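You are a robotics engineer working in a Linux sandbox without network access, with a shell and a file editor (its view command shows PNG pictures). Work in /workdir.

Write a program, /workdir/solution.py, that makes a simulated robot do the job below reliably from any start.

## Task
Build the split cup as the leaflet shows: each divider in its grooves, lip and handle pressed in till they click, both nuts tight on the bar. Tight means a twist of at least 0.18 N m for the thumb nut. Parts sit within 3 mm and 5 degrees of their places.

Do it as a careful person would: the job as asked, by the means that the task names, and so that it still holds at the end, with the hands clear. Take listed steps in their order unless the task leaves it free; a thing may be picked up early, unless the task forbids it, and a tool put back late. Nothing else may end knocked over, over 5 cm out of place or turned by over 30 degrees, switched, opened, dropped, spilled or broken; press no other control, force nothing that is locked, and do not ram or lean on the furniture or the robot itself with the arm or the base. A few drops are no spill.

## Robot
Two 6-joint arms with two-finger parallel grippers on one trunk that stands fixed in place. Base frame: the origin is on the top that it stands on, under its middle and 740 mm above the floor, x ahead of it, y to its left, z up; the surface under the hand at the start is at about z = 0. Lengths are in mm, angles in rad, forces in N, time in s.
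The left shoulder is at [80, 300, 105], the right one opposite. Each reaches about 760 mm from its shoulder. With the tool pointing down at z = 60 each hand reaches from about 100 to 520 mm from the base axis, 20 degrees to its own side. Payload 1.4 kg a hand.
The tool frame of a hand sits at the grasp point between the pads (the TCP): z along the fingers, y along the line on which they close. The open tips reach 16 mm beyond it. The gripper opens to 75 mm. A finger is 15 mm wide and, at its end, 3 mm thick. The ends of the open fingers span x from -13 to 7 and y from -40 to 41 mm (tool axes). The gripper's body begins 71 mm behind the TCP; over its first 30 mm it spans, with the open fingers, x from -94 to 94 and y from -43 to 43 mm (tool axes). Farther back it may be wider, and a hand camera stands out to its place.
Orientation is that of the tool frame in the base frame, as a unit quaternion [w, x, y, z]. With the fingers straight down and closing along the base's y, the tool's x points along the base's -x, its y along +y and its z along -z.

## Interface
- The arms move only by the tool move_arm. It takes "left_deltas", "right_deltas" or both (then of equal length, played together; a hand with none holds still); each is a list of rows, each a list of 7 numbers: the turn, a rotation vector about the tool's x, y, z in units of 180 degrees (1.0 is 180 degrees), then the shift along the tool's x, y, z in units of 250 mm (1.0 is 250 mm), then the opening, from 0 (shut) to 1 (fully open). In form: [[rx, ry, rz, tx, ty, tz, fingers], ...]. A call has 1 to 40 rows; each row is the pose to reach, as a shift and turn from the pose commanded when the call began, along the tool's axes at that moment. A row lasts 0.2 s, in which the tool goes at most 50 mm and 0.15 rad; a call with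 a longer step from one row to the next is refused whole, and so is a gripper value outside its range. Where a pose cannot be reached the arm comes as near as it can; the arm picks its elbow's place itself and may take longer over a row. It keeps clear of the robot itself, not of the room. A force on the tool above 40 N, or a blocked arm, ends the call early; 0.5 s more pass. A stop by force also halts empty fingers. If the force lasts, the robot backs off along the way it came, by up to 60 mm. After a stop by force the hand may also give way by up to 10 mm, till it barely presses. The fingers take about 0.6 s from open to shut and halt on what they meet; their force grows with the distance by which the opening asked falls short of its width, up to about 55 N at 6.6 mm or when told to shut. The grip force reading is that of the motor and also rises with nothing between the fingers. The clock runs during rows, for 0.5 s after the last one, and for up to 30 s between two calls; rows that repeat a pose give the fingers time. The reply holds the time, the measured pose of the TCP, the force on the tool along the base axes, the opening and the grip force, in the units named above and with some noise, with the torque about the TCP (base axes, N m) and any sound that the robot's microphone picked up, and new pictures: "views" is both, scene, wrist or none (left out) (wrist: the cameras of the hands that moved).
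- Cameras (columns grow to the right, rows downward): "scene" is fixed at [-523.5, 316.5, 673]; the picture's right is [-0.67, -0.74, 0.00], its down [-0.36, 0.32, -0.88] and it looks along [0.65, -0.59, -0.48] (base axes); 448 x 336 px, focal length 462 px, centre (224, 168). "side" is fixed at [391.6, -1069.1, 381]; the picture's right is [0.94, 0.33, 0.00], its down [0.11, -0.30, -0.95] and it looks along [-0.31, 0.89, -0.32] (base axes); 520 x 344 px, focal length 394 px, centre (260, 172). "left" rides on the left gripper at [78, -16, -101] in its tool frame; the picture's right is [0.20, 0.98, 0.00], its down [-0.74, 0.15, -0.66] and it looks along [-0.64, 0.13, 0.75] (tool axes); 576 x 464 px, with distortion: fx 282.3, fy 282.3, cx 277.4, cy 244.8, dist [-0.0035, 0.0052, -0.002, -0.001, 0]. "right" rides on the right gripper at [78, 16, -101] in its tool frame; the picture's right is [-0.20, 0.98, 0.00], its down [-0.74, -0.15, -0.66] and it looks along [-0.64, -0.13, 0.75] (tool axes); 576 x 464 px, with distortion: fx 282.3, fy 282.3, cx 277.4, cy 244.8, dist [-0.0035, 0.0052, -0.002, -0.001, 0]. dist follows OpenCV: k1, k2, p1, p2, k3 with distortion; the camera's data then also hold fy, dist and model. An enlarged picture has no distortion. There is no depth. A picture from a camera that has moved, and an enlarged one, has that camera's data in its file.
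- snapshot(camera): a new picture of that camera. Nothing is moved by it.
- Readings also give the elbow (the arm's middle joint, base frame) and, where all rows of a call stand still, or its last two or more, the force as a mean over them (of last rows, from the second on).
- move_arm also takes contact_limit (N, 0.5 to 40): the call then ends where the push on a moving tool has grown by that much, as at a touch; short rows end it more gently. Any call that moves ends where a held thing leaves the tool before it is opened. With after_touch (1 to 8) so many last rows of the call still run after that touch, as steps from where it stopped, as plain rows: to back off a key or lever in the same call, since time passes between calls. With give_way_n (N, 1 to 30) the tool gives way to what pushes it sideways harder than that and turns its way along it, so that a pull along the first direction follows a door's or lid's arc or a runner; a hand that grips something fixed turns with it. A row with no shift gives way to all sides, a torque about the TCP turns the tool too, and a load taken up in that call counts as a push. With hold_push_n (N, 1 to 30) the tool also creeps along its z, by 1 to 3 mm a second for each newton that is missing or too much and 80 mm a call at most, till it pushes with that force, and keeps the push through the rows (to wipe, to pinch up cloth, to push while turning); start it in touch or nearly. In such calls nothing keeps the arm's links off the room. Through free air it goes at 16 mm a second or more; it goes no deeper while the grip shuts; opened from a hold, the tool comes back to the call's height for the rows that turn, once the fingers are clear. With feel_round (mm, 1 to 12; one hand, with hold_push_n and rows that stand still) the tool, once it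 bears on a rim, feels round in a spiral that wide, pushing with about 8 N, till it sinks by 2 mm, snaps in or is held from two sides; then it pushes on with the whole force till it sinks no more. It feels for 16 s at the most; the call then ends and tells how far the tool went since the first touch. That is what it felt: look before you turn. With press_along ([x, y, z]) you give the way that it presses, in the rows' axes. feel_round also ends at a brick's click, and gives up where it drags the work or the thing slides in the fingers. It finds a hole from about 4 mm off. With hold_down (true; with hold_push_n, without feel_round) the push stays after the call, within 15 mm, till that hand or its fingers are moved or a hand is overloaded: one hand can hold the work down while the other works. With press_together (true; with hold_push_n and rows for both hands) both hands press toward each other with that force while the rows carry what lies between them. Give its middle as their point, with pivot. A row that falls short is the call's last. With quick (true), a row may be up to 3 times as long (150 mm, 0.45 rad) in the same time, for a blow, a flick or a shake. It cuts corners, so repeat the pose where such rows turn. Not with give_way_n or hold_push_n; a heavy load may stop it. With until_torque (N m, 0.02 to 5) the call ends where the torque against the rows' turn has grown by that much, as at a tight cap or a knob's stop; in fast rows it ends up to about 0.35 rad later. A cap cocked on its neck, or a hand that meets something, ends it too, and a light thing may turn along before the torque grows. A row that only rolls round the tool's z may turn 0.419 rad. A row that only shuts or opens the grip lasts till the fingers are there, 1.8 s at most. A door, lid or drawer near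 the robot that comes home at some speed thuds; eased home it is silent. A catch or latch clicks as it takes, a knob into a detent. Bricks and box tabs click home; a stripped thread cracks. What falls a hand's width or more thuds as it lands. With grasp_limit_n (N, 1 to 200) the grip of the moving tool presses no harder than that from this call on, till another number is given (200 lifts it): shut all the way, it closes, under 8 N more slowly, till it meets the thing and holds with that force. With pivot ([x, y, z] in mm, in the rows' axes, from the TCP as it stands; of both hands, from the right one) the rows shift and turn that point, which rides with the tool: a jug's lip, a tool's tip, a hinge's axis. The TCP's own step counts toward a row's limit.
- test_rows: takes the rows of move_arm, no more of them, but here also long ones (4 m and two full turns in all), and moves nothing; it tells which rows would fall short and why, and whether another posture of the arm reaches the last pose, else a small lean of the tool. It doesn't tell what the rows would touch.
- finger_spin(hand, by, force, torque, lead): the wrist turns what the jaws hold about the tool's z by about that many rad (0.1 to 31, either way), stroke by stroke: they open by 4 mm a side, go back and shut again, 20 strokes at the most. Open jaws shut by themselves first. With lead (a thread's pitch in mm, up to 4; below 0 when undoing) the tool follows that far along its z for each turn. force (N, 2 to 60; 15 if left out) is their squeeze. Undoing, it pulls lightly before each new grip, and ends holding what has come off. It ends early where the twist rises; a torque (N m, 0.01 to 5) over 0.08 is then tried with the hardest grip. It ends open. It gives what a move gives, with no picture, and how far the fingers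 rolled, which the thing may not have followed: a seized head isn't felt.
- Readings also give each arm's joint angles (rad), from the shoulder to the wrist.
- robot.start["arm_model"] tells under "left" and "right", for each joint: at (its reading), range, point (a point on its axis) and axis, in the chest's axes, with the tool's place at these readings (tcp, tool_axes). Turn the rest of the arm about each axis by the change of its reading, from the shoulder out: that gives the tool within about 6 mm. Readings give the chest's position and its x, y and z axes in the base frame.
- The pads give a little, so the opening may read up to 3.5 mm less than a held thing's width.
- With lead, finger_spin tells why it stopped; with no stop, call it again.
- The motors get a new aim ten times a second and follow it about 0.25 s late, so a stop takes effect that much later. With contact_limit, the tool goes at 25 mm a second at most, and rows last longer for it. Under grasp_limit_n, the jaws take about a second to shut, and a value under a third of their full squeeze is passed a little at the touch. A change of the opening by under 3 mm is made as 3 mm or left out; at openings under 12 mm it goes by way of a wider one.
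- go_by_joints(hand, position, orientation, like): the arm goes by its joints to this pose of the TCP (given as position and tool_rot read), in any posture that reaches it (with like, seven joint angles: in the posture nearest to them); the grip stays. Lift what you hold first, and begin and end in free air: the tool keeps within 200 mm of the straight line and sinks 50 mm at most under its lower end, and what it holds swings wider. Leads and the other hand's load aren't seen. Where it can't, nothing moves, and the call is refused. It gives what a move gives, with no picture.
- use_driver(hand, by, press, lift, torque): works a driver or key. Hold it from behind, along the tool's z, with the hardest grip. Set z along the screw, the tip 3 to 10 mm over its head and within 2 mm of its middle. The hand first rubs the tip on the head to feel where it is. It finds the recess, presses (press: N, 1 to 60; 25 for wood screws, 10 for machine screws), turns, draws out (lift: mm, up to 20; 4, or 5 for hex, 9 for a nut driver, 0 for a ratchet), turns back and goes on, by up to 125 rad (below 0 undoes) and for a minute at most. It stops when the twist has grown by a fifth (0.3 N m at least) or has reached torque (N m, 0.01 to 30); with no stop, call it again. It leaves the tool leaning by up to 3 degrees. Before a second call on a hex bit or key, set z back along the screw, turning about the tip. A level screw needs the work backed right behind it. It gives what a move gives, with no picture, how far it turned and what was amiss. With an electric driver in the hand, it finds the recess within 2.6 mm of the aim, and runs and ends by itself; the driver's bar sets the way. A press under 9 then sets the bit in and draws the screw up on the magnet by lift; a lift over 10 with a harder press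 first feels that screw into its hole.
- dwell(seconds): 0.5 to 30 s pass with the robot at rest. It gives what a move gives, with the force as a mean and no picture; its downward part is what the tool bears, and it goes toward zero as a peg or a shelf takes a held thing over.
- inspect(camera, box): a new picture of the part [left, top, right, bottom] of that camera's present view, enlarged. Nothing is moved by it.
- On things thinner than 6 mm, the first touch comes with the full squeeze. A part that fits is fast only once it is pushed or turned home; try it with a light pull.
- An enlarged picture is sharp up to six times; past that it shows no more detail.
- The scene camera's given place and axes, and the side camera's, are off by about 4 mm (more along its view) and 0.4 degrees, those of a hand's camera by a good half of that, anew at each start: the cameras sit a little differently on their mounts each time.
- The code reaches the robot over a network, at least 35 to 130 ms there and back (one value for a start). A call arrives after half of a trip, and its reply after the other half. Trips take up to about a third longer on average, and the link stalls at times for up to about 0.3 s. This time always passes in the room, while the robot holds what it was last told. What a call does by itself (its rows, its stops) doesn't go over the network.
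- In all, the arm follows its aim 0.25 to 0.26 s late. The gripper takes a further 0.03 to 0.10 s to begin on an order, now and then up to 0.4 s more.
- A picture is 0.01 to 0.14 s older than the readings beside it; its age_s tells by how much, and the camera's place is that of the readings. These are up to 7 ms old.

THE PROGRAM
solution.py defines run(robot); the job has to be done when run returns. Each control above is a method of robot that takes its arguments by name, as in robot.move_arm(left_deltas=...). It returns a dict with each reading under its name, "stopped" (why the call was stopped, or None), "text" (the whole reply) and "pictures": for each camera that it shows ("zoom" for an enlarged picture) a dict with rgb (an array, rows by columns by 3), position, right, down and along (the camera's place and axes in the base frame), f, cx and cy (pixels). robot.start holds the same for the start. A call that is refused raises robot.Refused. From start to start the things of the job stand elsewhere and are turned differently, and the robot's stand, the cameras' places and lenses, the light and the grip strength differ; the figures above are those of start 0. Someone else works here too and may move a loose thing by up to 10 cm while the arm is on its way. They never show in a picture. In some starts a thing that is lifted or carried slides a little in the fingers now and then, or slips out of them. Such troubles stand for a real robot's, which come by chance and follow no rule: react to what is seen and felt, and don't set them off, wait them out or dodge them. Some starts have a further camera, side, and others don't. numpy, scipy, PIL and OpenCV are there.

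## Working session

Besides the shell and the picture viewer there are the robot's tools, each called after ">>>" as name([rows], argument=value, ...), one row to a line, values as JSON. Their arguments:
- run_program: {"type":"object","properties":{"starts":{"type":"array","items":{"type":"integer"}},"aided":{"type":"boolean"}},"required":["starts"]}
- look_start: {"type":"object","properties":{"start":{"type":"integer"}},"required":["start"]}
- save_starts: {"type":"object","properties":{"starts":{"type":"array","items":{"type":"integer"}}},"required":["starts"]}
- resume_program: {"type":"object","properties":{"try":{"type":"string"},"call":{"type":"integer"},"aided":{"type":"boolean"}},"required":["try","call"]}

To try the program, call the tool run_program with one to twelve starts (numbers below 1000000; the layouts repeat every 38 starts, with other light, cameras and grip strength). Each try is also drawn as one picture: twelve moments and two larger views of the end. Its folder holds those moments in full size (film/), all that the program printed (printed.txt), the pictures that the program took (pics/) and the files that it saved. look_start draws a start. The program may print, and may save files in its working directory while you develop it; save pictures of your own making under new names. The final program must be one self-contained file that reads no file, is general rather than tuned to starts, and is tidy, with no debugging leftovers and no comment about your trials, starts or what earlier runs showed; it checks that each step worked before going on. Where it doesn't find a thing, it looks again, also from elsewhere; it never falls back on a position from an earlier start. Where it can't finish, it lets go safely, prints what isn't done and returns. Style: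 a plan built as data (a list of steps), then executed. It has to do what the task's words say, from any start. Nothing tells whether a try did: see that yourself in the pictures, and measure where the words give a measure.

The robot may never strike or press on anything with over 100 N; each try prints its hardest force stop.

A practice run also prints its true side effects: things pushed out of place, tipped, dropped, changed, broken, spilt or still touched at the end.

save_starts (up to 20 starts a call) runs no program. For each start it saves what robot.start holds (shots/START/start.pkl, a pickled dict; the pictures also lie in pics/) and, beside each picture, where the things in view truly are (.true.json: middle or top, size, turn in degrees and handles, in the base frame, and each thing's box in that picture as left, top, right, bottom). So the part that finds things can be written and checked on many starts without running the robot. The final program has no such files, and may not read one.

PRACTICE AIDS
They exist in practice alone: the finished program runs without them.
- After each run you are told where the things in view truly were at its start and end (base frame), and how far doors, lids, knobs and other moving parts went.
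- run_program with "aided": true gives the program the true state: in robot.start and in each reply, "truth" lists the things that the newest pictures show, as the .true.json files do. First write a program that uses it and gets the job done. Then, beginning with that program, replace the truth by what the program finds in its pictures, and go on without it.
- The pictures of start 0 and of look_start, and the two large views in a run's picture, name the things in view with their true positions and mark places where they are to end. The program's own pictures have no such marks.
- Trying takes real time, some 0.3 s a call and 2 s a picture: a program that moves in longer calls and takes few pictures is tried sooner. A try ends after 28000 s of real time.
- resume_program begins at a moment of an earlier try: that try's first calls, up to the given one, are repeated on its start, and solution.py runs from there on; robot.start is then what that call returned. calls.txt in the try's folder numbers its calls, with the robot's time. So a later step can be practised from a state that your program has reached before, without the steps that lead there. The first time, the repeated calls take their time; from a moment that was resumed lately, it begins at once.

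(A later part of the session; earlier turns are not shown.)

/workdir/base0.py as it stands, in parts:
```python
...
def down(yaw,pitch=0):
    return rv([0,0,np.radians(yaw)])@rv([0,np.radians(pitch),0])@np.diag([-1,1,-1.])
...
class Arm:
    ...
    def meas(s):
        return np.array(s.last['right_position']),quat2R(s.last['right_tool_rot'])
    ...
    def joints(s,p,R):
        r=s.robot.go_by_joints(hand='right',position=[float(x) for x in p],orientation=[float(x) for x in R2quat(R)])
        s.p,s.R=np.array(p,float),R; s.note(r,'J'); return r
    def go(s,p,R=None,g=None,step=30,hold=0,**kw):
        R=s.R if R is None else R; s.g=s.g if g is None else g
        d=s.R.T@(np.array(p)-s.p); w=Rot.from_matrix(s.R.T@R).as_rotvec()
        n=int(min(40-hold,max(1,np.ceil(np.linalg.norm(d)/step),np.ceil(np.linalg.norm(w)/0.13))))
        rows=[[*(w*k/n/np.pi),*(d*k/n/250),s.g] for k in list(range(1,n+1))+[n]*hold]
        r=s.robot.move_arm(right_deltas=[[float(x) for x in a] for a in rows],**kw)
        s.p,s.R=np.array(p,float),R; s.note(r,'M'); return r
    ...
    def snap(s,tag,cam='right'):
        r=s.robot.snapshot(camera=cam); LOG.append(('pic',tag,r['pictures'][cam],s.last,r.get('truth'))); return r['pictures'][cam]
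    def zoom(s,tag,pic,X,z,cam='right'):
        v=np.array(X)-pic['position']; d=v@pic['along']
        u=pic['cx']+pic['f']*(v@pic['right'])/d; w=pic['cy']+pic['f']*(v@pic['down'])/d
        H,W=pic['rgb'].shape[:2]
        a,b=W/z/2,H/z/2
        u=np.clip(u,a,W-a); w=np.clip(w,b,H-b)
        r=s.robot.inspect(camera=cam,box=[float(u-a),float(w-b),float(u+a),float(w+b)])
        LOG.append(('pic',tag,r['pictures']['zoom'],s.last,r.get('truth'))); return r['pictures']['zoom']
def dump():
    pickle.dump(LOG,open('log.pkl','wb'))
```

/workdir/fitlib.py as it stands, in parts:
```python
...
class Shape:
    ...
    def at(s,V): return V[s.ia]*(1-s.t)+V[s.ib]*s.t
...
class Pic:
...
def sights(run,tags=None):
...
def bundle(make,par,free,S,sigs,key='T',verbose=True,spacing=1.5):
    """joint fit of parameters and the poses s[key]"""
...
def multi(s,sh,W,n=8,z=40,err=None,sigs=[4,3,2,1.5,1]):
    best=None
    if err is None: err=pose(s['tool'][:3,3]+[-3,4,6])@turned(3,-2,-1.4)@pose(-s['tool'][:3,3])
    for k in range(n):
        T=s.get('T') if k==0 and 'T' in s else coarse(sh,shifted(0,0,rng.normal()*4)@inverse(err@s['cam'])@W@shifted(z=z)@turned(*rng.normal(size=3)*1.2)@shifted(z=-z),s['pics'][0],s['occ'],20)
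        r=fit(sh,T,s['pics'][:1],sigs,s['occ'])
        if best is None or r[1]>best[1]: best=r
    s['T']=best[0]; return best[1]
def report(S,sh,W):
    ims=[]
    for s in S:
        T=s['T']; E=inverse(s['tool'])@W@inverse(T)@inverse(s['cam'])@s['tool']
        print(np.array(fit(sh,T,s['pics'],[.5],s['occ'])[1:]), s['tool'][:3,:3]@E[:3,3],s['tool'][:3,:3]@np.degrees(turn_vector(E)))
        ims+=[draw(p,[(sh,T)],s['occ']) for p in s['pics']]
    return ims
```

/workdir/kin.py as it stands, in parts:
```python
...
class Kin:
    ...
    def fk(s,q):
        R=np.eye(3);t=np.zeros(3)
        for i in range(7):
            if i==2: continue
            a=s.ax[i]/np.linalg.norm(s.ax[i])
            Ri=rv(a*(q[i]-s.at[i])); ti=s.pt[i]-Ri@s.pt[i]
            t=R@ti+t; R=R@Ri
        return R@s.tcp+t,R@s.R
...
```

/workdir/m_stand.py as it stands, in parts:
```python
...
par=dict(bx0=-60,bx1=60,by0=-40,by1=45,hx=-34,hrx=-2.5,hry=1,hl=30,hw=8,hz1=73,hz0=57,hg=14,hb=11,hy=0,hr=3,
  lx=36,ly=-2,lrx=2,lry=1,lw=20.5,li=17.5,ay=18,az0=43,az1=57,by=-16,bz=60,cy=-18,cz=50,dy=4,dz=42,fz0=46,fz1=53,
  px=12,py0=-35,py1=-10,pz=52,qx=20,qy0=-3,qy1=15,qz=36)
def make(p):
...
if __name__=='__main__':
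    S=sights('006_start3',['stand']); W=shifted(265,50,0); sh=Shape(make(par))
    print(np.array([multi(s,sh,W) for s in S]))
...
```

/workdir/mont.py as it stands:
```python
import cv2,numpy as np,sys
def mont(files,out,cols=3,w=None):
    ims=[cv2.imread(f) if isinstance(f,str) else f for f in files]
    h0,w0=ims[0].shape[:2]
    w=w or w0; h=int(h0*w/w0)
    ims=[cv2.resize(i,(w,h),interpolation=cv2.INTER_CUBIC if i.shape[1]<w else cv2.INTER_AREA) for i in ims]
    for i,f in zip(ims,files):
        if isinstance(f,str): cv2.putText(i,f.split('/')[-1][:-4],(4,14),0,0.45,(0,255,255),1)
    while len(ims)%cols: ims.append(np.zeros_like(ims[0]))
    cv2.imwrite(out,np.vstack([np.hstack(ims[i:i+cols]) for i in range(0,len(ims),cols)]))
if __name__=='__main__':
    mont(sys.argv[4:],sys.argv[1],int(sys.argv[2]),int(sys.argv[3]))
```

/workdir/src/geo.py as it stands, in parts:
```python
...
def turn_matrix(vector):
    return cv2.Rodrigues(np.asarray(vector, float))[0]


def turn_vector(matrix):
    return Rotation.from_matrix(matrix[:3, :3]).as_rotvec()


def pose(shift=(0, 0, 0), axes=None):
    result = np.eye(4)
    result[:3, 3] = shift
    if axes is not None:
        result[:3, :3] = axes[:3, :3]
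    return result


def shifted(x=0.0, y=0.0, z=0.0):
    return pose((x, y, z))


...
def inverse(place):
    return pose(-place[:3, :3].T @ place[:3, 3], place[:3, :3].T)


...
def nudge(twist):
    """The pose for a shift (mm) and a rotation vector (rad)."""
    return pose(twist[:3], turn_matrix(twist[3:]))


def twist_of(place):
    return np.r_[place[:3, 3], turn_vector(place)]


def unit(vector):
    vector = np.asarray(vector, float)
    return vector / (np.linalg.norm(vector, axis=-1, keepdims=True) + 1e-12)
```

View /workdir/pics/a.png

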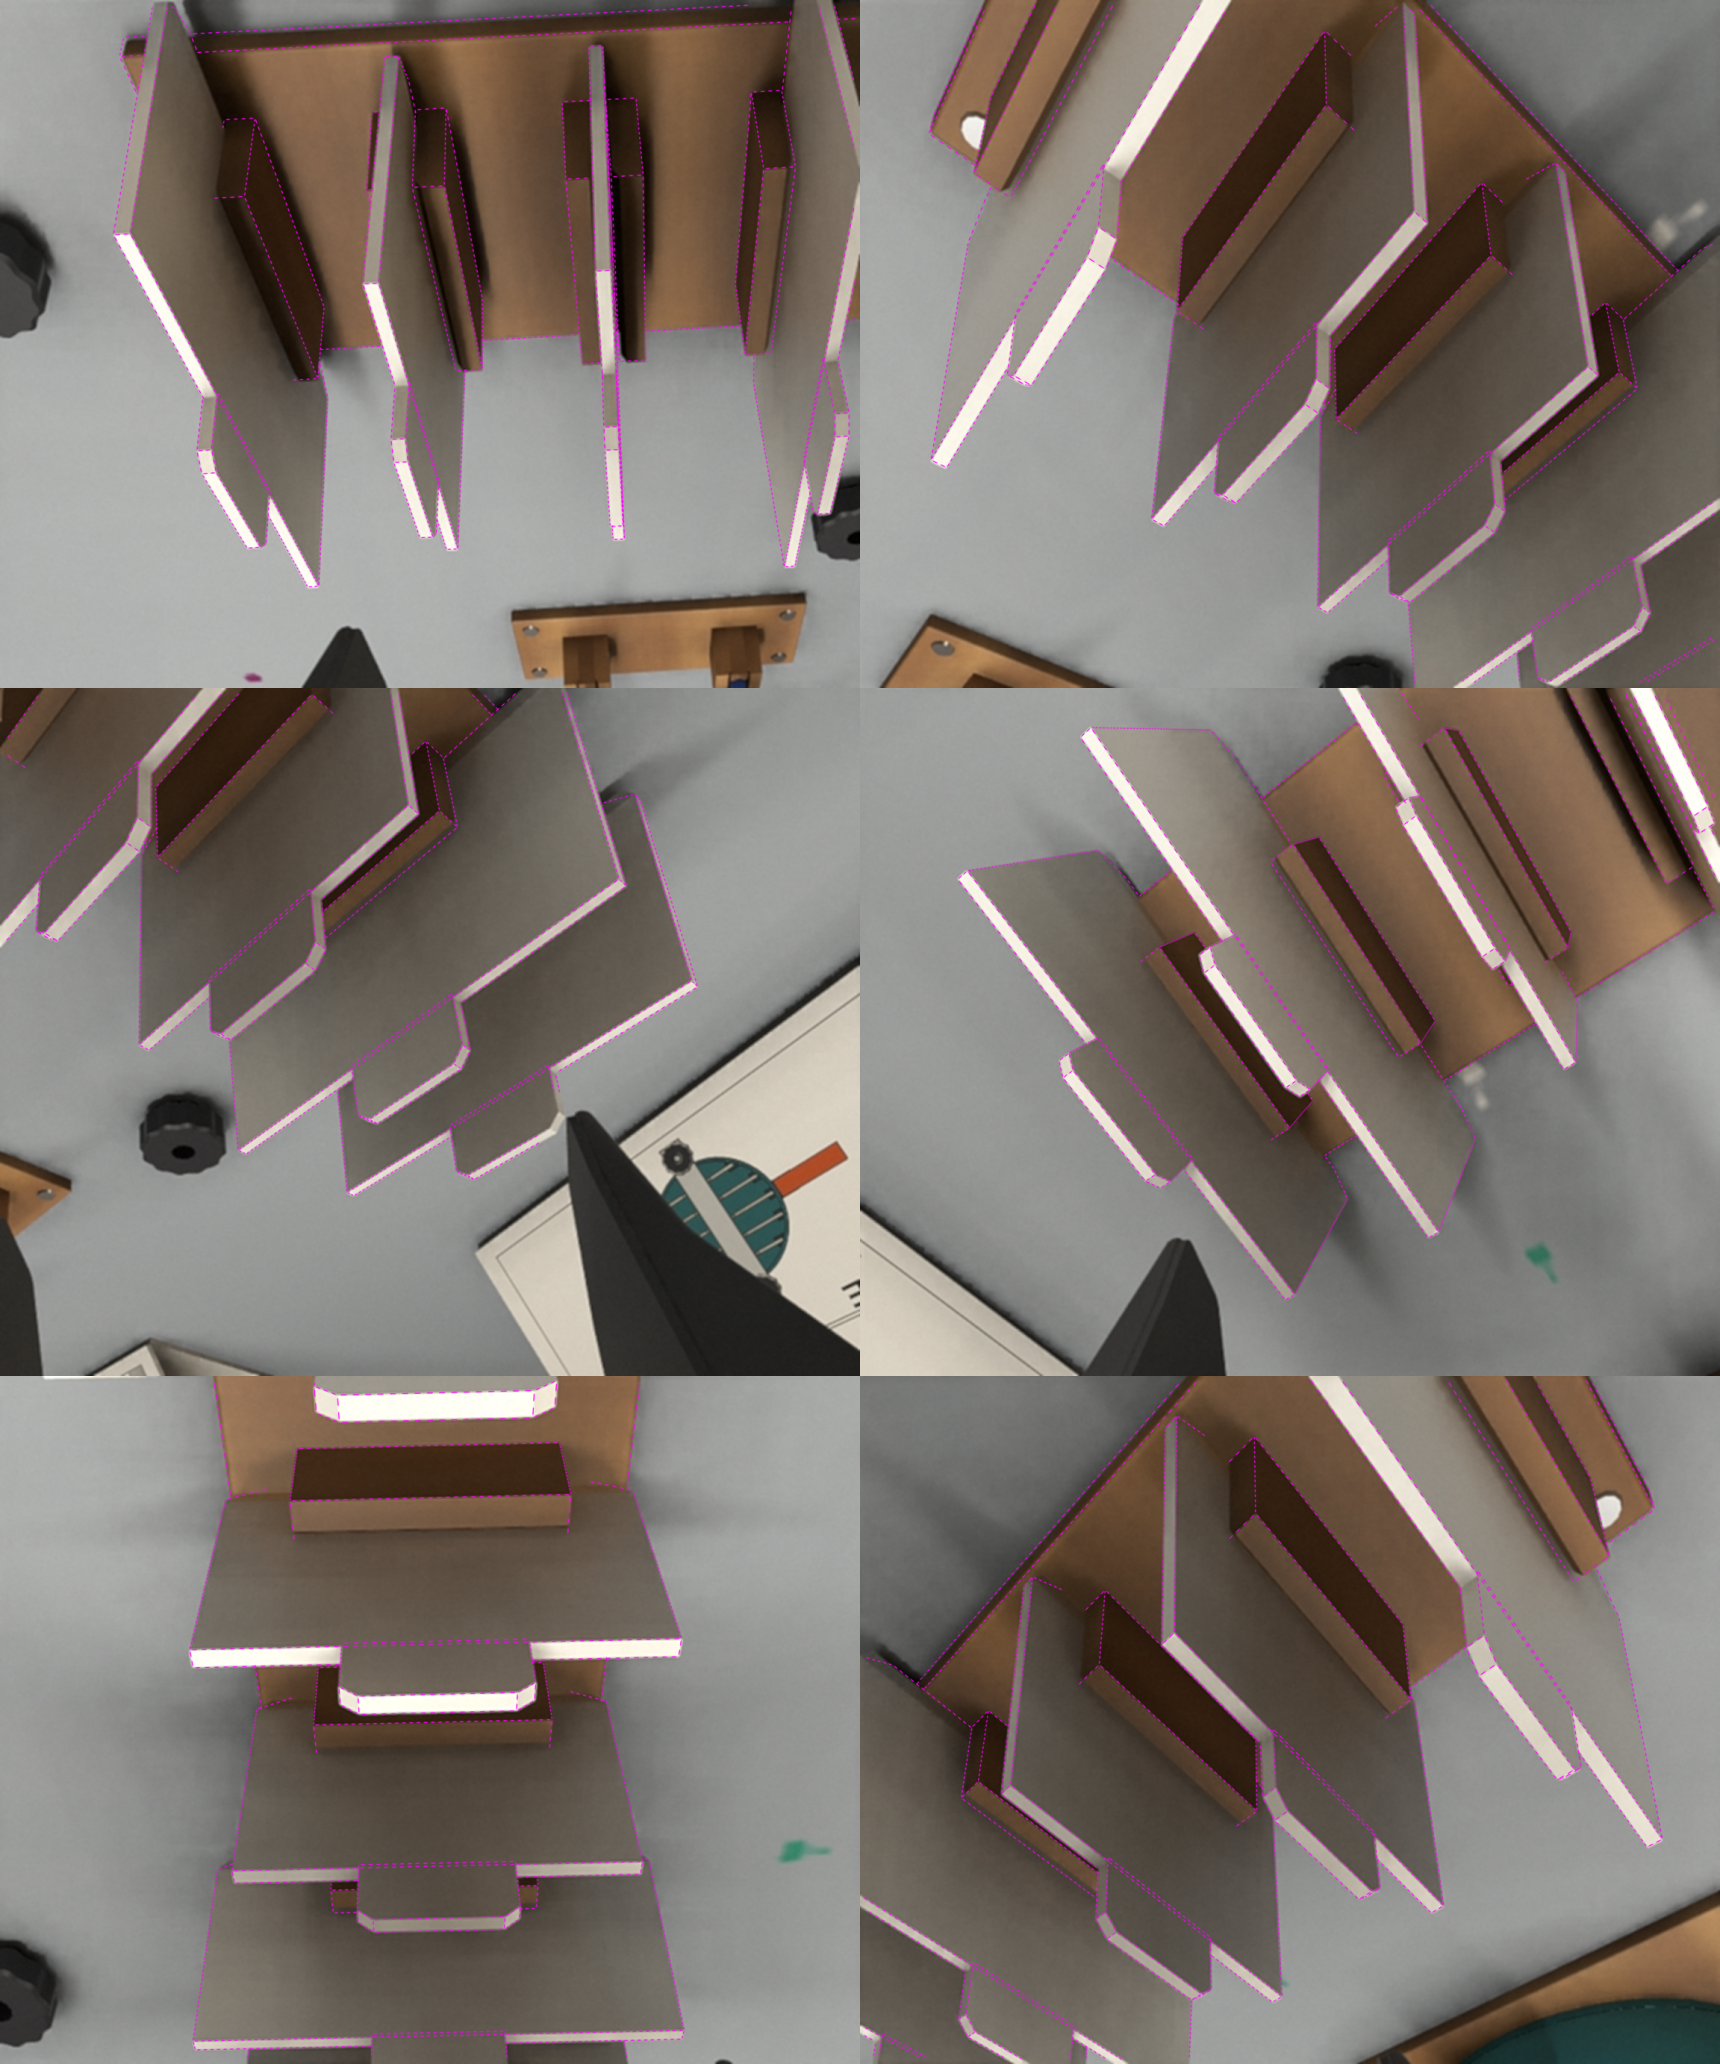

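View /workdir/pics/b.png

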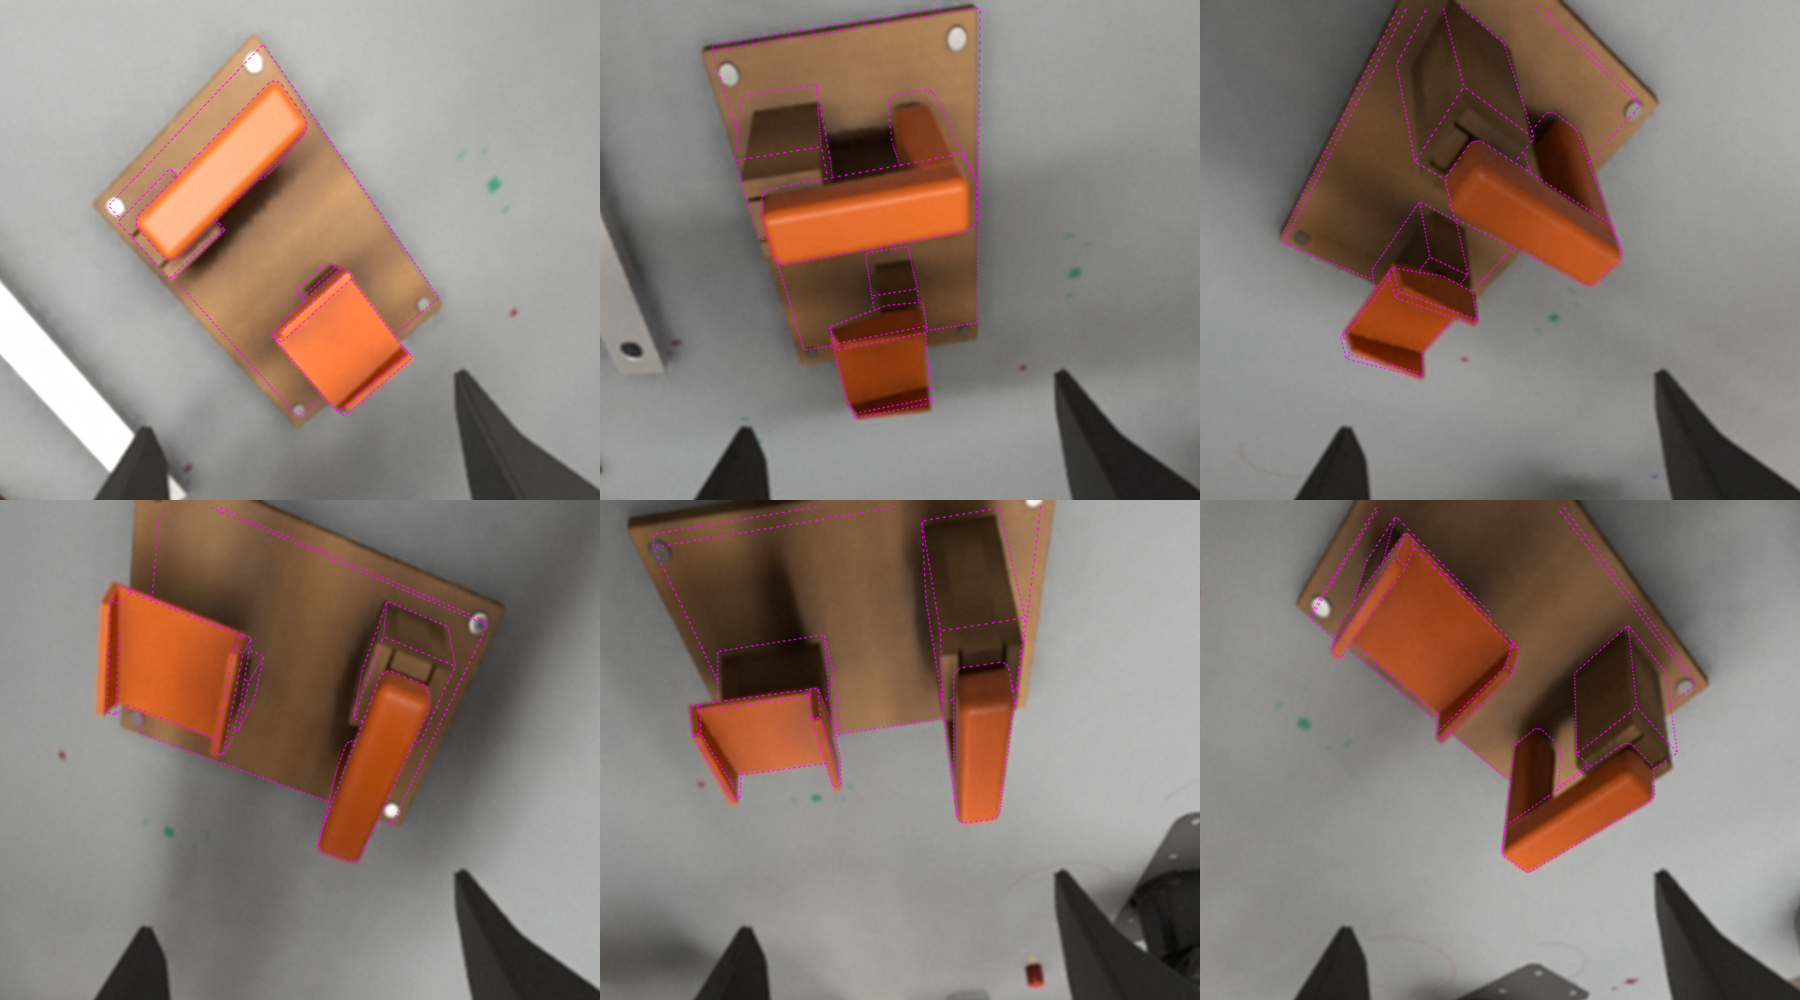

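```bash
cd /workdir; cat > m_stand2.py <<'E'
from m_stand import *
par.update(bx0=-65,bx1=65,by0=-45,by1=45,pz=58,hz0=60)
S=sights('006_start3',['stand']); W=shifted(265,50,0); sh=Shape(make(par))
free=[k for k in par if k not in ('bx0','bx1','by0','lrx','ly')]
for rep in range(3):
    print(np.array([multi(s,sh,W) for s in S]))
    sh=bundle(make,par,free,S,[3,2,1.5,1,1,.7,.7,.5,.5,.3,.3],spacing=1)
ims=report(S,sh,W)
mont([ims[i] for i in (1,4,7,5,8,10,13,16,17)],'pics/a.png',3,660)
pickle.dump((par,[s['T'] for s in S]),open('stand.pkl','wb'))
E
python3 m_stand2.py
```

```text
[0.66 0.54 0.54 0.52 0.47 0.52]
med 0.099 {'by1': 44.96, 'hx': -35.02, 'hrx': -3.06, 'hry': -0.0, 'hl': 29.74, 'hw': 7.78, 'hz1': 73.91, 'hz0': 59.66, 'hg': 16.07, 'hb': 11.92, 'hy': -0.54, 'hr': 2.89, 'lx': 35.06, 'lry': -0.11, 'lw': 20.53, 'li': 17.98, 'ay': 17.79, 'az0': 45.02, 'az1': 60.47, 'by': -14.19, 'bz': 60.34, 'cy': -18.34, 'cz': 51.45, 'dy': 4.83, 'dz': 44.76, 'fz0': 47.06, 'fz1': 51.54, 'px': 11.63, 'py0': -33.73, 'py1': -10.54, 'pz': 60.34, 'qx': 18.51, 'qy0': -0.16, 'qy1': 16.05, 'qz': 40.47}
[0.84 0.85 0.82 0.77 0.78 0.83]
med 0.1 {'by1': 44.96, 'hx': -35.02, 'hrx': -3.06, 'hry': -0.01, 'hl': 29.74, 'hw': 7.78, 'hz1': 73.9, 'hz0': 59.65, 'hg': 16.07, 'hb': 11.92, 'hy': -0.53, 'hr': 2.89, 'lx': 35.06, 'lry': -0.11, 'lw': 20.53, 'li': 17.98, 'ay': 17.8, 'az0': 45.02, 'az1': 60.46, 'by': -14.18, 'bz': 60.34, 'cy': -18.34, 'cz': 51.45, 'dy': 4.83, 'dz': 44.76, 'fz0': 47.06, 'fz1': 51.54, 'px': 11.63, 'py0': -33.73, 'py1': -10.54, 'pz': 60.34, 'qx': 18.51, 'qy0': -0.16, 'qy1': 16.05, 'qz': 42.95}
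[0.84 0.85 0.82 0.78 0.78 0.83]
med 0.1 {'by1': 44.96, 'hx': -35.02, 'hrx': -3.06, 'hry': -0.0, 'hl': 29.74, 'hw': 7.78, 'hz1': 73.9, 'hz0': 59.66, 'hg': 16.07, 'hb': 11.92, 'hy': -0.53, 'hr': 2.89, 'lx': 35.06, 'lry': -0.11, 'lw': 20.53, 'li': 17.98, 'ay': 17.8, 'az0': 45.02, 'az1': 60.46, 'by': -14.18, 'bz': 60.34, 'cy': -18.34, 'cz': 51.45, 'dy': 4.83, 'dz': 44.76, 'fz0': 47.06, 'fz1': 51.54, 'px': 11.63, 'py0': -33.73, 'py1': -10.54, 'pz': 60.34, 'qx': 18.51, 'qy0': -0.16, 'qy1': 16.05, 'qz': 42.92}
[0.91 0.14] [-4.31  5.66  6.49] [ 3.18 -0.75 -1.6 ]
[0.91 0.1 ] [-11.25   8.81   3.87] [ 3.36  0.46 -1.31]
[0.85 0.11] [-13.    6.5   4.9] [ 3.23  0.48 -0.44]
[0.85 0.1 ] [-11.91   5.19   0.84] [ 3.24  1.01 -1.5 ]
[0.87 0.07] [-10.61   4.4    6.16] [ 3.02  0.03 -0.38]
[0.9  0.08] [-7.35  4.22  3.84] [ 3.09  0.33 -1.42]
```

View /workdir/pics/a.png

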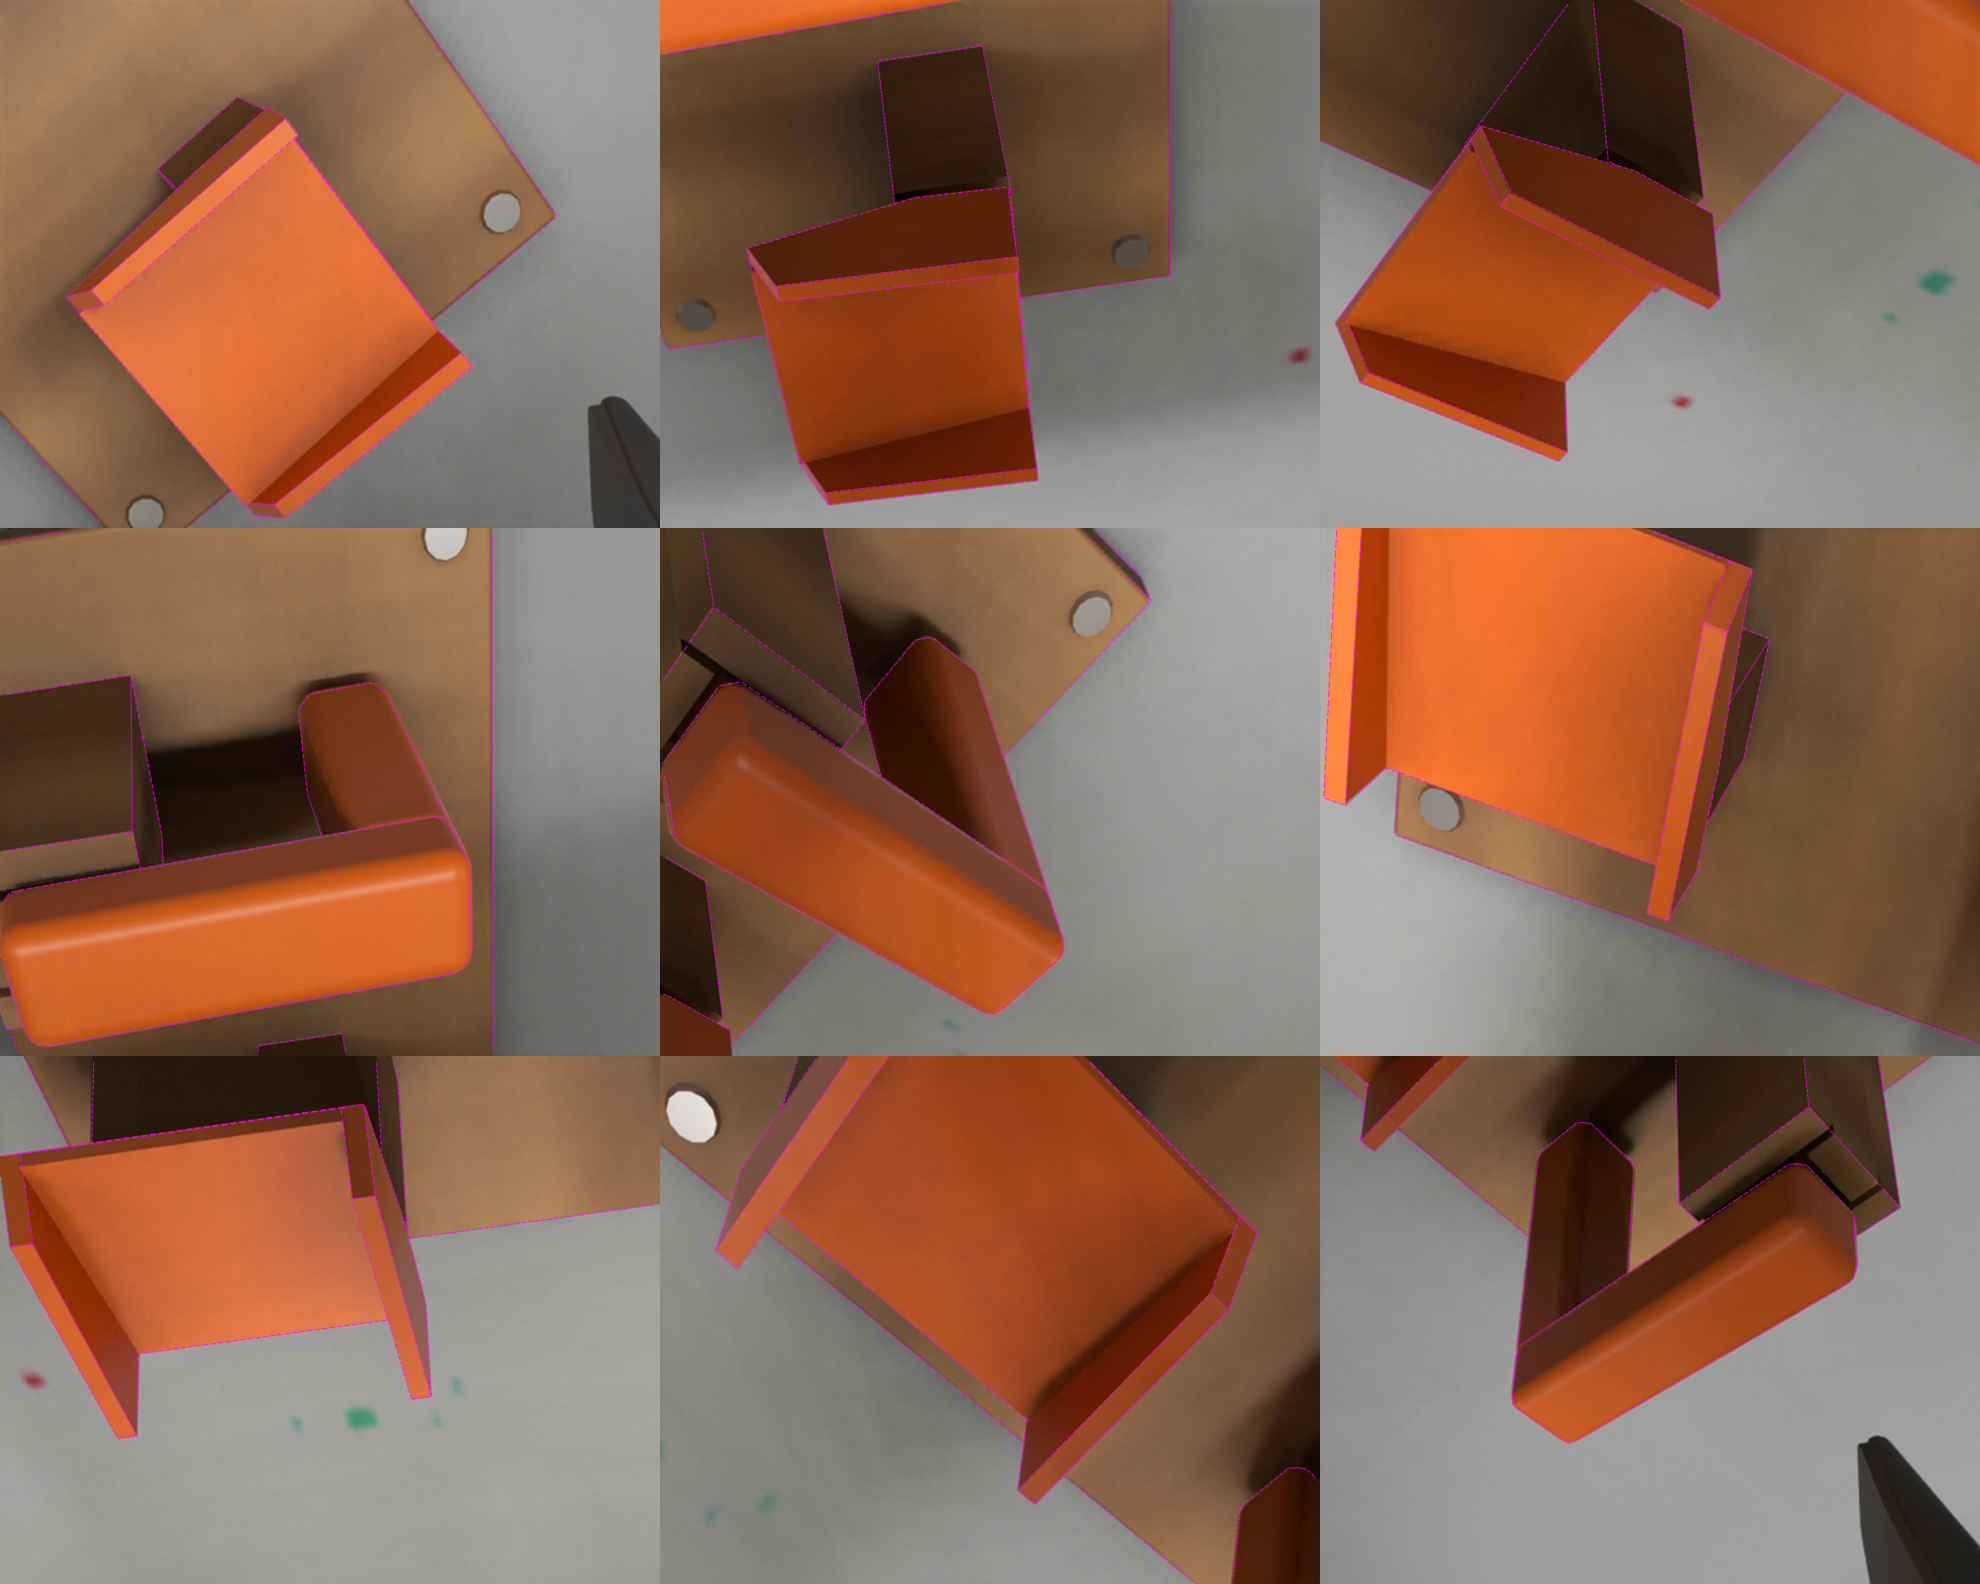

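```bash
cd /workdir; cat > errm.py <<'E'
from fitlib import *
from kin import Kin
k=Kin(pickle.load(open('shots/3/start.pkl','rb')))
D=[]
for f,S,W,sc in [('cup',sights('006_start3',['cup'])+sights('005_start3'),shifted(295,-200,0),.9957),('rack',sights('006_start3',['rack'])[:6],shifted(295,-425,0),1),('stand',sights('006_start3',['stand']),shifted(265,50,0),1)]:
    for s,T in zip(S,pickle.load(open(f+'.pkl','rb'))[1]):
        T=T.copy(); T[:3,3]*=sc
        D.append((np.array(s['r']['right_joint angles']),s['tool'],inverse(s['tool'])@s['cam'],W@inverse(T),np.array(s['r']['right_wrist_force']),np.array(s['r']['right_torque'])))
def FK(q): return pose(*k.fk(q))
print('mount',np.mean([twist_of(d[2]) for d in D],0),np.std([twist_of(d[2])*[1,1,1,57,57,57] for d in D],0))
print('fk err',np.abs([twist_of(inverse(FK(d[0]))@d[1])*[1,1,1,57,57,57] for d in D]).max(0))
idx=[0,1,3,4,5,6]
def frames(q):
    R=np.eye(3);t=np.zeros(3);out=[]
    for i in idx:
        a=unit(k.ax[i]); out.append((R@k.pt[i]+t,R@a))
        Ri=turn_matrix(a*(q[i]-k.at[i])); t=R@(k.pt[i]-Ri@k.pt[i])+t; R=R@Ri
    return out,R@k.tcp+t
def grav(q):
    F,tcp=frames(q); P=[f[0] for f in F]
    ms=[(1,(P[1]+P[2])/2,1.4),(2,(P[2]+P[3])/2,1.0),(3,P[4],.45),(4,P[5],.4),(5,P[5]*.6+tcp*.4,.7)]
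    return np.array([sum(np.cross(c-P[j],[0,0,-9.81*m])@F[j][1] for l,c,m in ms if l>=j)/1000 for j in range(6)])
print(np.array([grav(d[0]) for d in D[::4]]))
def res(x,use):
    out=[]
    for q,tool,M,C,F,Tq in D:
        dq=np.zeros(7); dq[idx]=np.radians(x[:6]+use[0]*x[12:18]*grav(q)+use[2]*x[24:30]*(q[idx]-[0,0,1.7,1.4,1.57,0]))
        true=nudge(use[1]*x[18:24]*[1,1,1,.0175,.0175,.0175])@FK(q+dq)@inverse(FK(q))@tool
        obs=C@inverse(M@nudge(x[6:12]*[1,1,1,.0175,.0175,.0175]))
        out.append(np.r_[obs[:3,3]-true[:3,3],np.degrees(turn_vector(obs@inverse(true)))])
    return np.array(out)
for use in [(0,0,0),(1,0,0),(0,1,0),(1,0,1),(1,1,1)]:
    r=least_squares(lambda x:np.r_[(res(x,use)*[1,1,1,3,3,3]).ravel(),x*.2],np.zeros(30))
    print(use,res(r.x,use).std(0)); print(r.x.reshape(-1,6))
    if use==(1,0,0):
        R=res(r.x,use)
        for (q,*_),e in zip(D,R):
            F,tcp=frames(q); J=np.array([np.r_[np.cross(a,tcp-p)*.01745,a] for p,a in F]).T
            print(e,np.linalg.solve(J,e))
E
python3 errm.py
```

```text
mount [ 76.5   15.83 -99.9   -0.52  -0.63   1.69] [0.18 0.22 0.18 0.06 0.09 0.06]
fk err [0.55 0.51 0.58 0.13 0.13 0.18]
[[ 0.    4.06  5.23  0.23  0.09 -0.  ]
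 [ 0.    1.07  5.9   0.94 -0.21  0.01]
 [ 0.    4.09  5.21  0.16  0.12  0.  ]
 [ 0.    4.38  5.28  0.26 -0.23  0.01]
 [ 0.    4.45  5.4   0.41 -0.01  0.  ]
 [ 0.    7.57  5.79  0.73 -0.03  0.  ]]
(0, 0, 0) [1.6  4.31 3.36 0.3  0.36 0.15]
[[ 0.13 -2.26  3.05 -3.37 -1.76  1.65]
 [-0.54  4.86 -6.04 -0.17  0.18  0.06]
 [ 0.    0.    0.    0.    0.    0.  ]
 [ 0.    0.    0.    0.    0.    0.  ]
 [ 0.    0.    0.    0.    0.    0.  ]]
(1, 0, 0) [1.74 4.64 1.03 0.37 0.36 0.16]
[[ 0.07 -4.2   4.88 -3.49 -1.85  1.74]
 [-0.55  4.14 -4.88 -0.02  0.19 -0.15]
 [-0.    0.26 -0.34  0.69  0.84  0.48]
 [ 0.    0.    0.    0.    0.    0.  ]
 [ 0.    0.    0.    0.    0.    0.  ]]
[-0.13 -0.88  0.84  0.15  0.26 -0.15] [-0.35  0.12 -0.28  0.36 -0.22 -0.19]
[-2.46  1.54  0.06 -0.14  0.45 -0.22] [ 0.51  0.28 -0.27  0.74 -0.1   0.79]
[ 0.14 -2.65  1.28  0.44 -0.68  0.03] [-0.77 -0.41  0.17 -0.19 -0.4  -0.86]
[-1.7   0.22  0.32  0.09  0.24 -0.15] [ 0.08 -0.12  0.03  0.29 -0.14  0.26]
[-3.58  3.14  2.36 -1.06  0.7   0.04] [ 2.1   1.39 -1.53  2.09  1.26  1.81]
[-1.66  0.68  0.93 -0.25  0.18  0.03] [ 0.49 -0.03 -0.24  0.46  0.33  0.38]
[-2.36  0.38 -0.63  0.23  0.12 -0.25] [ 0.17 -0.39  0.49 -0.13 -0.24  0.42]
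[-0.98 -2.09  1.09  0.4   0.03 -0.03] [-0.8  -0.14 -0.09  0.58 -0.43 -0.84]
[ 0.31 -3.99  1.26  0.45  0.15 -0.14] [-1.28  0.23 -0.4   0.34 -0.44 -1.14]
[-1.95 -1.95 -0.29  0.34 -0.4  -0.32] [-0.36 -1.05  1.3  -0.74 -0.2  -0.05]
[-3.61  1.38 -0.61  0.01 -0.14 -0.07] [ 0.66 -0.52  0.75 -0.34  0.07  0.73]
[-1.2  -1.8   0.45  0.3  -0.23  0.1 ] [-0.46 -0.53  0.48 -0.21 -0.26 -0.56]
[-1.49 -6.03 -0.07  0.37  0.34  0.18] [-1.65 -0.05  0.03 -0.48 -0.44 -2.  ]
[ -3.8  -10.    -0.32   0.37  -0.52   0.07] [-2.43  0.33 -0.22 -0.38 -0.71 -2.48]
[-2.06 -8.89  0.86  0.49  0.29 -0.05] [-2.76  0.62 -0.67  0.12 -1.25 -2.46]
[-1.58 -6.04 -0.64  0.37 -0.19 -0.01] [-1.48 -0.59  0.59 -0.6  -0.27 -1.55]
[-3.2  -9.05 -0.19  0.34 -0.18  0.15] [-2.43  0.34 -0.29  0.17 -0.83 -2.48]
[ -4.3  -11.    -0.24   0.36  -0.46  -0.04] [-2.98  1.09 -0.88  0.84 -0.67 -3.14]
[-3.71  1.71  0.23  0.85 -0.61 -0.27] [ 0.44 -1.71  2.57 -2.07 -0.22  0.74]
[-5.71  3.08 -1.08  0.41 -0.19 -0.19] [ 0.91 -0.62  1.19 -0.83  0.09  1.11]
[-5.28  5.2  -1.91 -0.02 -0.36  0.13] [ 1.31  0.25  0.16 -0.51  0.73  0.97]
[-5.55  1.85 -1.69  0.59 -0.3  -0.32] [ 0.84 -0.89  1.78 -1.44  0.17  1.15]
[-4.85  5.03 -1.38  0.21 -0.54  0.21] [ 1.27 -0.33  0.82 -1.27  0.65  0.94]
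[-4.42  2.05 -1.39  0.72 -0.36 -0.23] [ 0.67 -1.33  2.33 -2.07 -0.05  0.95]
(0, 1, 0) [0.52 0.43 0.42 0.15 0.15 0.15]
[[ 1.43  0.09 -0.78 -1.93 -2.39  0.89]
 [ 0.86  2.37 -4.04 -0.01 -0.05  0.12]
 [-0.    0.   -0.    0.    0.    0.  ]
 [-0.27 -1.94 -6.36 -0.15 -0.52 -1.96]
 [ 0.    0.    0.    0.    0.    0.  ]]
(1, 0, 1) [1.01 1.92 0.72 0.26 0.3  0.88]
[[-0.84 -8.42  9.21 -3.04 -2.11  1.4 ]
 [-0.31  1.85 -3.53 -0.2   0.19 -0.23]
 [-0.    1.07 -1.26  0.98 -0.38  0.83]
 [-0.   -0.   -0.   -0.    0.   -0.  ]
 [ 1.49 -6.57 -0.02 -0.78 -0.81 -0.06]]
(1, 1, 1) [0.43 0.45 0.24 0.09 0.09 0.14]
[[ 1.56 -0.03 -0.98 -2.87 -2.29  0.93]
 [ 0.73  0.98 -2.7  -0.05 -0.03  0.04]
 [-0.   -0.    0.19  0.71  0.46  0.06]
 [-0.49 -1.22 -0.52 -0.02 -0.43 -2.08]
 [-0.1   0.17 -0.34  0.45 -0.22  0.  ]]
```

```bash
cd /workdir; cat base0.py - > solution.py <<'E'
def run(robot):
  try:
    a=Arm(robot)
    a.go(a.p+[0,0,40])
    a.joints([150,-470,150],down(-45))
    side=robot.start['pictures']['side']
    a.go([130,-520,150],down(0))
    for yaw,g in [(20,1),(-25,1),(-70,1),(-70,0),(-115,.4),(-160,1)]:
        a.go([130,-520,150],down(yaw),g=g,hold=3)
        a.zoom('ext',side,a.p+[0,0,35],4,'side')
    for g in [1,.66,.33,0]:
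        a.go([130,-520,150],down(-90),g=g,hold=3)
        pic=a.snap('fing'); p,R=a.meas(); a.zoom('fing',pic,p,2.5 if g>.6 else 4)
    for z,yaw in [(70,-90),(45,-90),(45,-130)]:
        a.go([130,-520,z],down(yaw),g=.7)
        pic=a.snap('nut'); a.zoom('nut',pic,[132,-516,10],4)
    a.go([130,-520,150])
    a.go([210,-320,150],down(0))
    a.go([220,-70,150],down(0),g=1)
    for z,yaw in [(120,0),(120,45),(120,90)]:
        a.go([220,-52,z],down(yaw))
        pic=a.snap('bar'); a.zoom('bar',pic,[150,-42,10],4); a.zoom('bar',pic,[290,-62,10],4)
  finally: dump()
E
```

```text
(no output)
```

>>> run_program(starts=[0], aided=true)

```text
start 0: the program ran to its end; ended at 44 s after 51 calls; force stops 0; side effects: none; picture: runs/007_start0/film.png
truly, at the start (base frame, mm): narrow divider middle [254.0, -425.0, 47.0], turned -90.0 degrees; medium divider middle [374.0, -425.0, 47.0], turned -90.0 degrees; wide divider middle [336.0, -425.0, 47.0], turned -90.0 degrees; medium divider middle [216.0, -425.0, 47.0], turned -90.0 degrees; narrow divider middle [294.0, -425.0, 47.0], turned -90.0 degrees; clamp bar middle [220.0, -52.0, 6.0], turned -98.0 degrees; thumb nut middle [132.0, -516.0, 8.0], turned -109.0 degrees; thumb nut middle [386.0, -560.0, 8.0], turned -121.0 degrees; cup handle middle [231.0, 50.0, 42.0], turned -90.0 degrees; pouring lip middle [301.0, 48.0, 39.0], turned -90.0 degrees; scraper middle [278.0, -630.0, 61.0], turned -90.0 degrees; scraper middle [338.0, -630.0, 61.0], turned -90.0 degrees; beaker middle [253.0, -730.0, 45.0], turned -90.0 degrees; flat stick middle [235.0, 505.0, 109.0], turned 180.0 degrees; drip glass middle [218.0, 505.0, 50.0], turned -90.0 degrees; paddle middle [363.0, -730.0, 83.0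], turned -90.0 degrees
truly, at the end (base frame, mm): narrow divider middle [254.0, -425.0, 47.0], turned -90.0 degrees; medium divider middle [374.0, -425.0, 47.0], turned -90.0 degrees; wide divider middle [336.0, -425.0, 47.0], turned -90.0 degrees; medium divider middle [216.0, -425.0, 47.0], turned -90.0 degrees; narrow divider middle [294.0, -425.0, 47.0], turned -90.0 degrees; clamp bar middle [220.0, -52.0, 6.0], turned -98.0 degrees; thumb nut middle [132.0, -516.0, 8.0], turned -109.0 degrees; thumb nut middle [386.0, -560.0, 8.0], turned -121.0 degrees; cup handle middle [231.0, 50.0, 42.0], turned -90.0 degrees; pouring lip middle [301.0, 48.0, 39.0], turned -90.0 degrees; split cup middle [295.0, -196.0, 59.0], turned -90.0 degrees; flat stick middle [235.0, 505.0, 109.0], turned 180.0 degrees; drip glass middle [218.0, 505.0, 50.0], turned -90.0 degrees; spout cap middle [153.0, 435.0, 11.0], turned -90.0 degrees; spout middle [78.0, 450.0, 26.0], turned -90.0 degrees; leaflet middle [549.0, -196.0, 133.0], turned -79.0 degrees
1.0, -1.6, 0.8] T [-0.04, 0.0, 0.05] o 74.9 0.0 q [-1.443, -0.131, 0.0, 1.852, 1.415, 1.571, 1.342] None
M t 21.6 cmd [ 130. -520.  150.] err [-1.2  0.3 -0.5] rot [ 0.24 -0.08 -0.32] F [0.0, 0.8, 0.2] T [0.06, 0.01, 0.0] o 74.9 0.1 q [-1.318, 0.007, 0.0, 1.723, 1.415, 1.567, 0.258] None
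M t 23.2 cmd [ 130. -520.  150.] err [-0.3  0.3 -0.7] rot [ 0.24 -0.08 -0.16] F [-0.7, 0.4, -0.4] T [-0.01, 0.0, -0.02] o 49.9 0.1 q [-1.314, 0.009, 0.0, 1.721, 1.415, 1.567, 0.258] None
M t 24.9 cmd [ 130. -520.  150.] err [-0.4  0.3 -0.6] rot [ 0.24 -0.08 -0.16] F [-1.3, 0.5, -0.3] T [0.0, -0.01, 0.02] o 25.0 0.1 q [-1.314, 0.009, 0.0, 1.721, 1.415, 1.567, 0.258] None
M t 26.6 cmd [ 130. -520.  150.] err [-0.4  0.3 -0.6] rot [ 0.24 -0.08 -0.16] F [-0.3, 0.6, -0.9] T [0.0, 0.0, 0.01] o 0.0 42.6 q [-1.314, 0.009, 0.0, 1.721, 1.415, 1.567, 0.258] None
M t 27.8 cmd [ 130. -520.   70.] err [-0.4 -2.4  3.3] rot [-0.32 -0.16 -0.16] F [-0.2, -1.1, 2.2] T [0.09, 0.0, -0.02] o 52.6 0.0 q [-1.318, 0.03, 0.0, 2.002, 1.105, 1.569, 0.255] None
M t 28.7 cmd [ 130. -520.   45.] err [-0.1 -2.4  3.3] rot [-0.24 -0.24 -0.  ] F [-1.6, -1.8, 3.7] T [0.13, 0.05, 0.06] o 52.6 0.1 q [-1.316, 0.058, 0.0, 2.075, 1.004, 1.569, 0.255] None
M t 30.6 cmd [ 130. -520.   45.] err [ 0.3 -1.  -0.6] rot [0.1  0.05 0.16] F [0.2, 0.3, -0.4] T [-0.05, -0.04, 0.05] o 52.6 0.0 q [-1.407, 0.005, 0.0, 2.147, 0.993, 1.571, 0.859] None
M t 32.0 cmd [ 130. -520.  150.] err [ 1.8  0.5 -1. ] rot [ 0.15 -0.06  0.05] F [-0.3, 4.7, -3.9] T [-0.05, 0.0, 0.01] o 52.6 0.1 q [-1.4, -0.052, 0.0, 1.782, 1.414, 1.569, 0.869] None
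M t 36.2 cmd [ 210. -320.  150.] err [-0.8  1.  -0.1] rot [ 0.34 -0.11  0.  ] F [-3.9, 0.8, -2.6] T [0.01, 0.04, -0.09] o 52.6 0.1 q [-0.101, -0.293, 0.0, 1.976, 1.459, 1.566, -0.103] None
M t 38.6 cmd [220. -70. 150.] err [-0.2  1.4  2.1] rot [0.57 0.69 0.  ] F [-5.0, -7.3, -4.4] T [0.03, 0.1, 0.05] o 74.5 0.0 q [0.84, 0.143, 0.0, 1.567, 1.433, 1.555, 0.84] None
M t 39.5 cmd [220. -52. 120.] err [-0.7  2.4  2.7] rot [0.92 0.46 0.  ] F [1.5, 1.9, 4.4] T [-0.04, 0.17, -0.03] o 74.5 0.0 q [0.881, 0.185, 0.0, 1.634, 1.316, 1.555, 0.881] None
M t 41.7 cmd [220. -52. 120.] err [ 0.1 -0.6  0.9] rot [ 0.26 -0.02 -0.59] F [-1.9, -4.3, -2.8] T [-0.04, -0.07, 0.06] o 74.5 0.0 q [0.967, 0.246, 0.0, 1.564, 1.328, 1.567, 0.19] None
M t 43.8 cmd [220. -52. 120.] err [ 0.8 -0.7 -1.3] rot [-0.08  0.24 -0.49] F [-4.3, -3.7, -3.2] T [0.02, -0.04, -0.11] o 74.5 0.0 q [1.065, 0.236, 0.0, 1.587, 1.323, 1.567, -0.497] None
```

```bash
cd /workdir; python3 - <<'E'
import pickle
L=pickle.load(open('runs/007_start0/log.pkl','rb'))
from mont import mont
g=lambda n:[e[2]['rgb'][:,:,::-1].copy() for e in L if e[0]=='pic' and e[1]==n]
mont(g('ext'),f'pics/a.png',3,600)
mont(g('nut')+g('bar')[3:],f'pics/b.png',4,450)
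from fitlib import *
import glob
for h in ['right','left']:
  M=[]
  for f in sorted(glob.glob('shots/*/start.pkl')):
    d=pickle.load(open(f,'rb')); q=d[h+'_tool_rot']; tool=pose(d[h+'_position'],Rotation.from_quat(q[1:]+q[:1]).as_matrix()); p=Pic(d['pictures'][h])
    M.append(np.r_[twist_of(inverse(tool)@p.place)*[1,1,1,57,57,57],p.f,p.c,p.w,p.h,p.dist*100])
  print(np.mean(M,0),np.std(M,0),sep='\n')
print({(c,p['rgb'].shape) for f in glob.glob('shots/*/start.pkl') for c,p in pickle.load(open(f,'rb'))['pictures'].items()})
E
```

```text
[ 76.47  15.91 -99.84 -29.34 -36.07  96.3  282.3  282.3  276.9  244.3  576.   464.    -0.35   0.52  -0.2   -0.1    0.  ]
[0.24 0.18 0.22 0.08 0.06 0.05 0.   0.   0.   0.   0.   0.   0.   0.   0.   0.   0.  ]
[ 77.58 -15.44 -99.85 -34.18 -27.81  74.32 282.3  282.3  276.9  244.3  576.   464.    -0.35   0.52  -0.2   -0.1    0.  ]
[0.18 0.18 0.23 0.09 0.06 0.05 0.   0.   0.   0.   0.   0.   0.   0.   0.   0.   0.  ]
{('right', (464, 576, 3)), ('left', (464, 576, 3)), ('side', (344, 520, 3)), ('scene', (336, 448, 3))}
```

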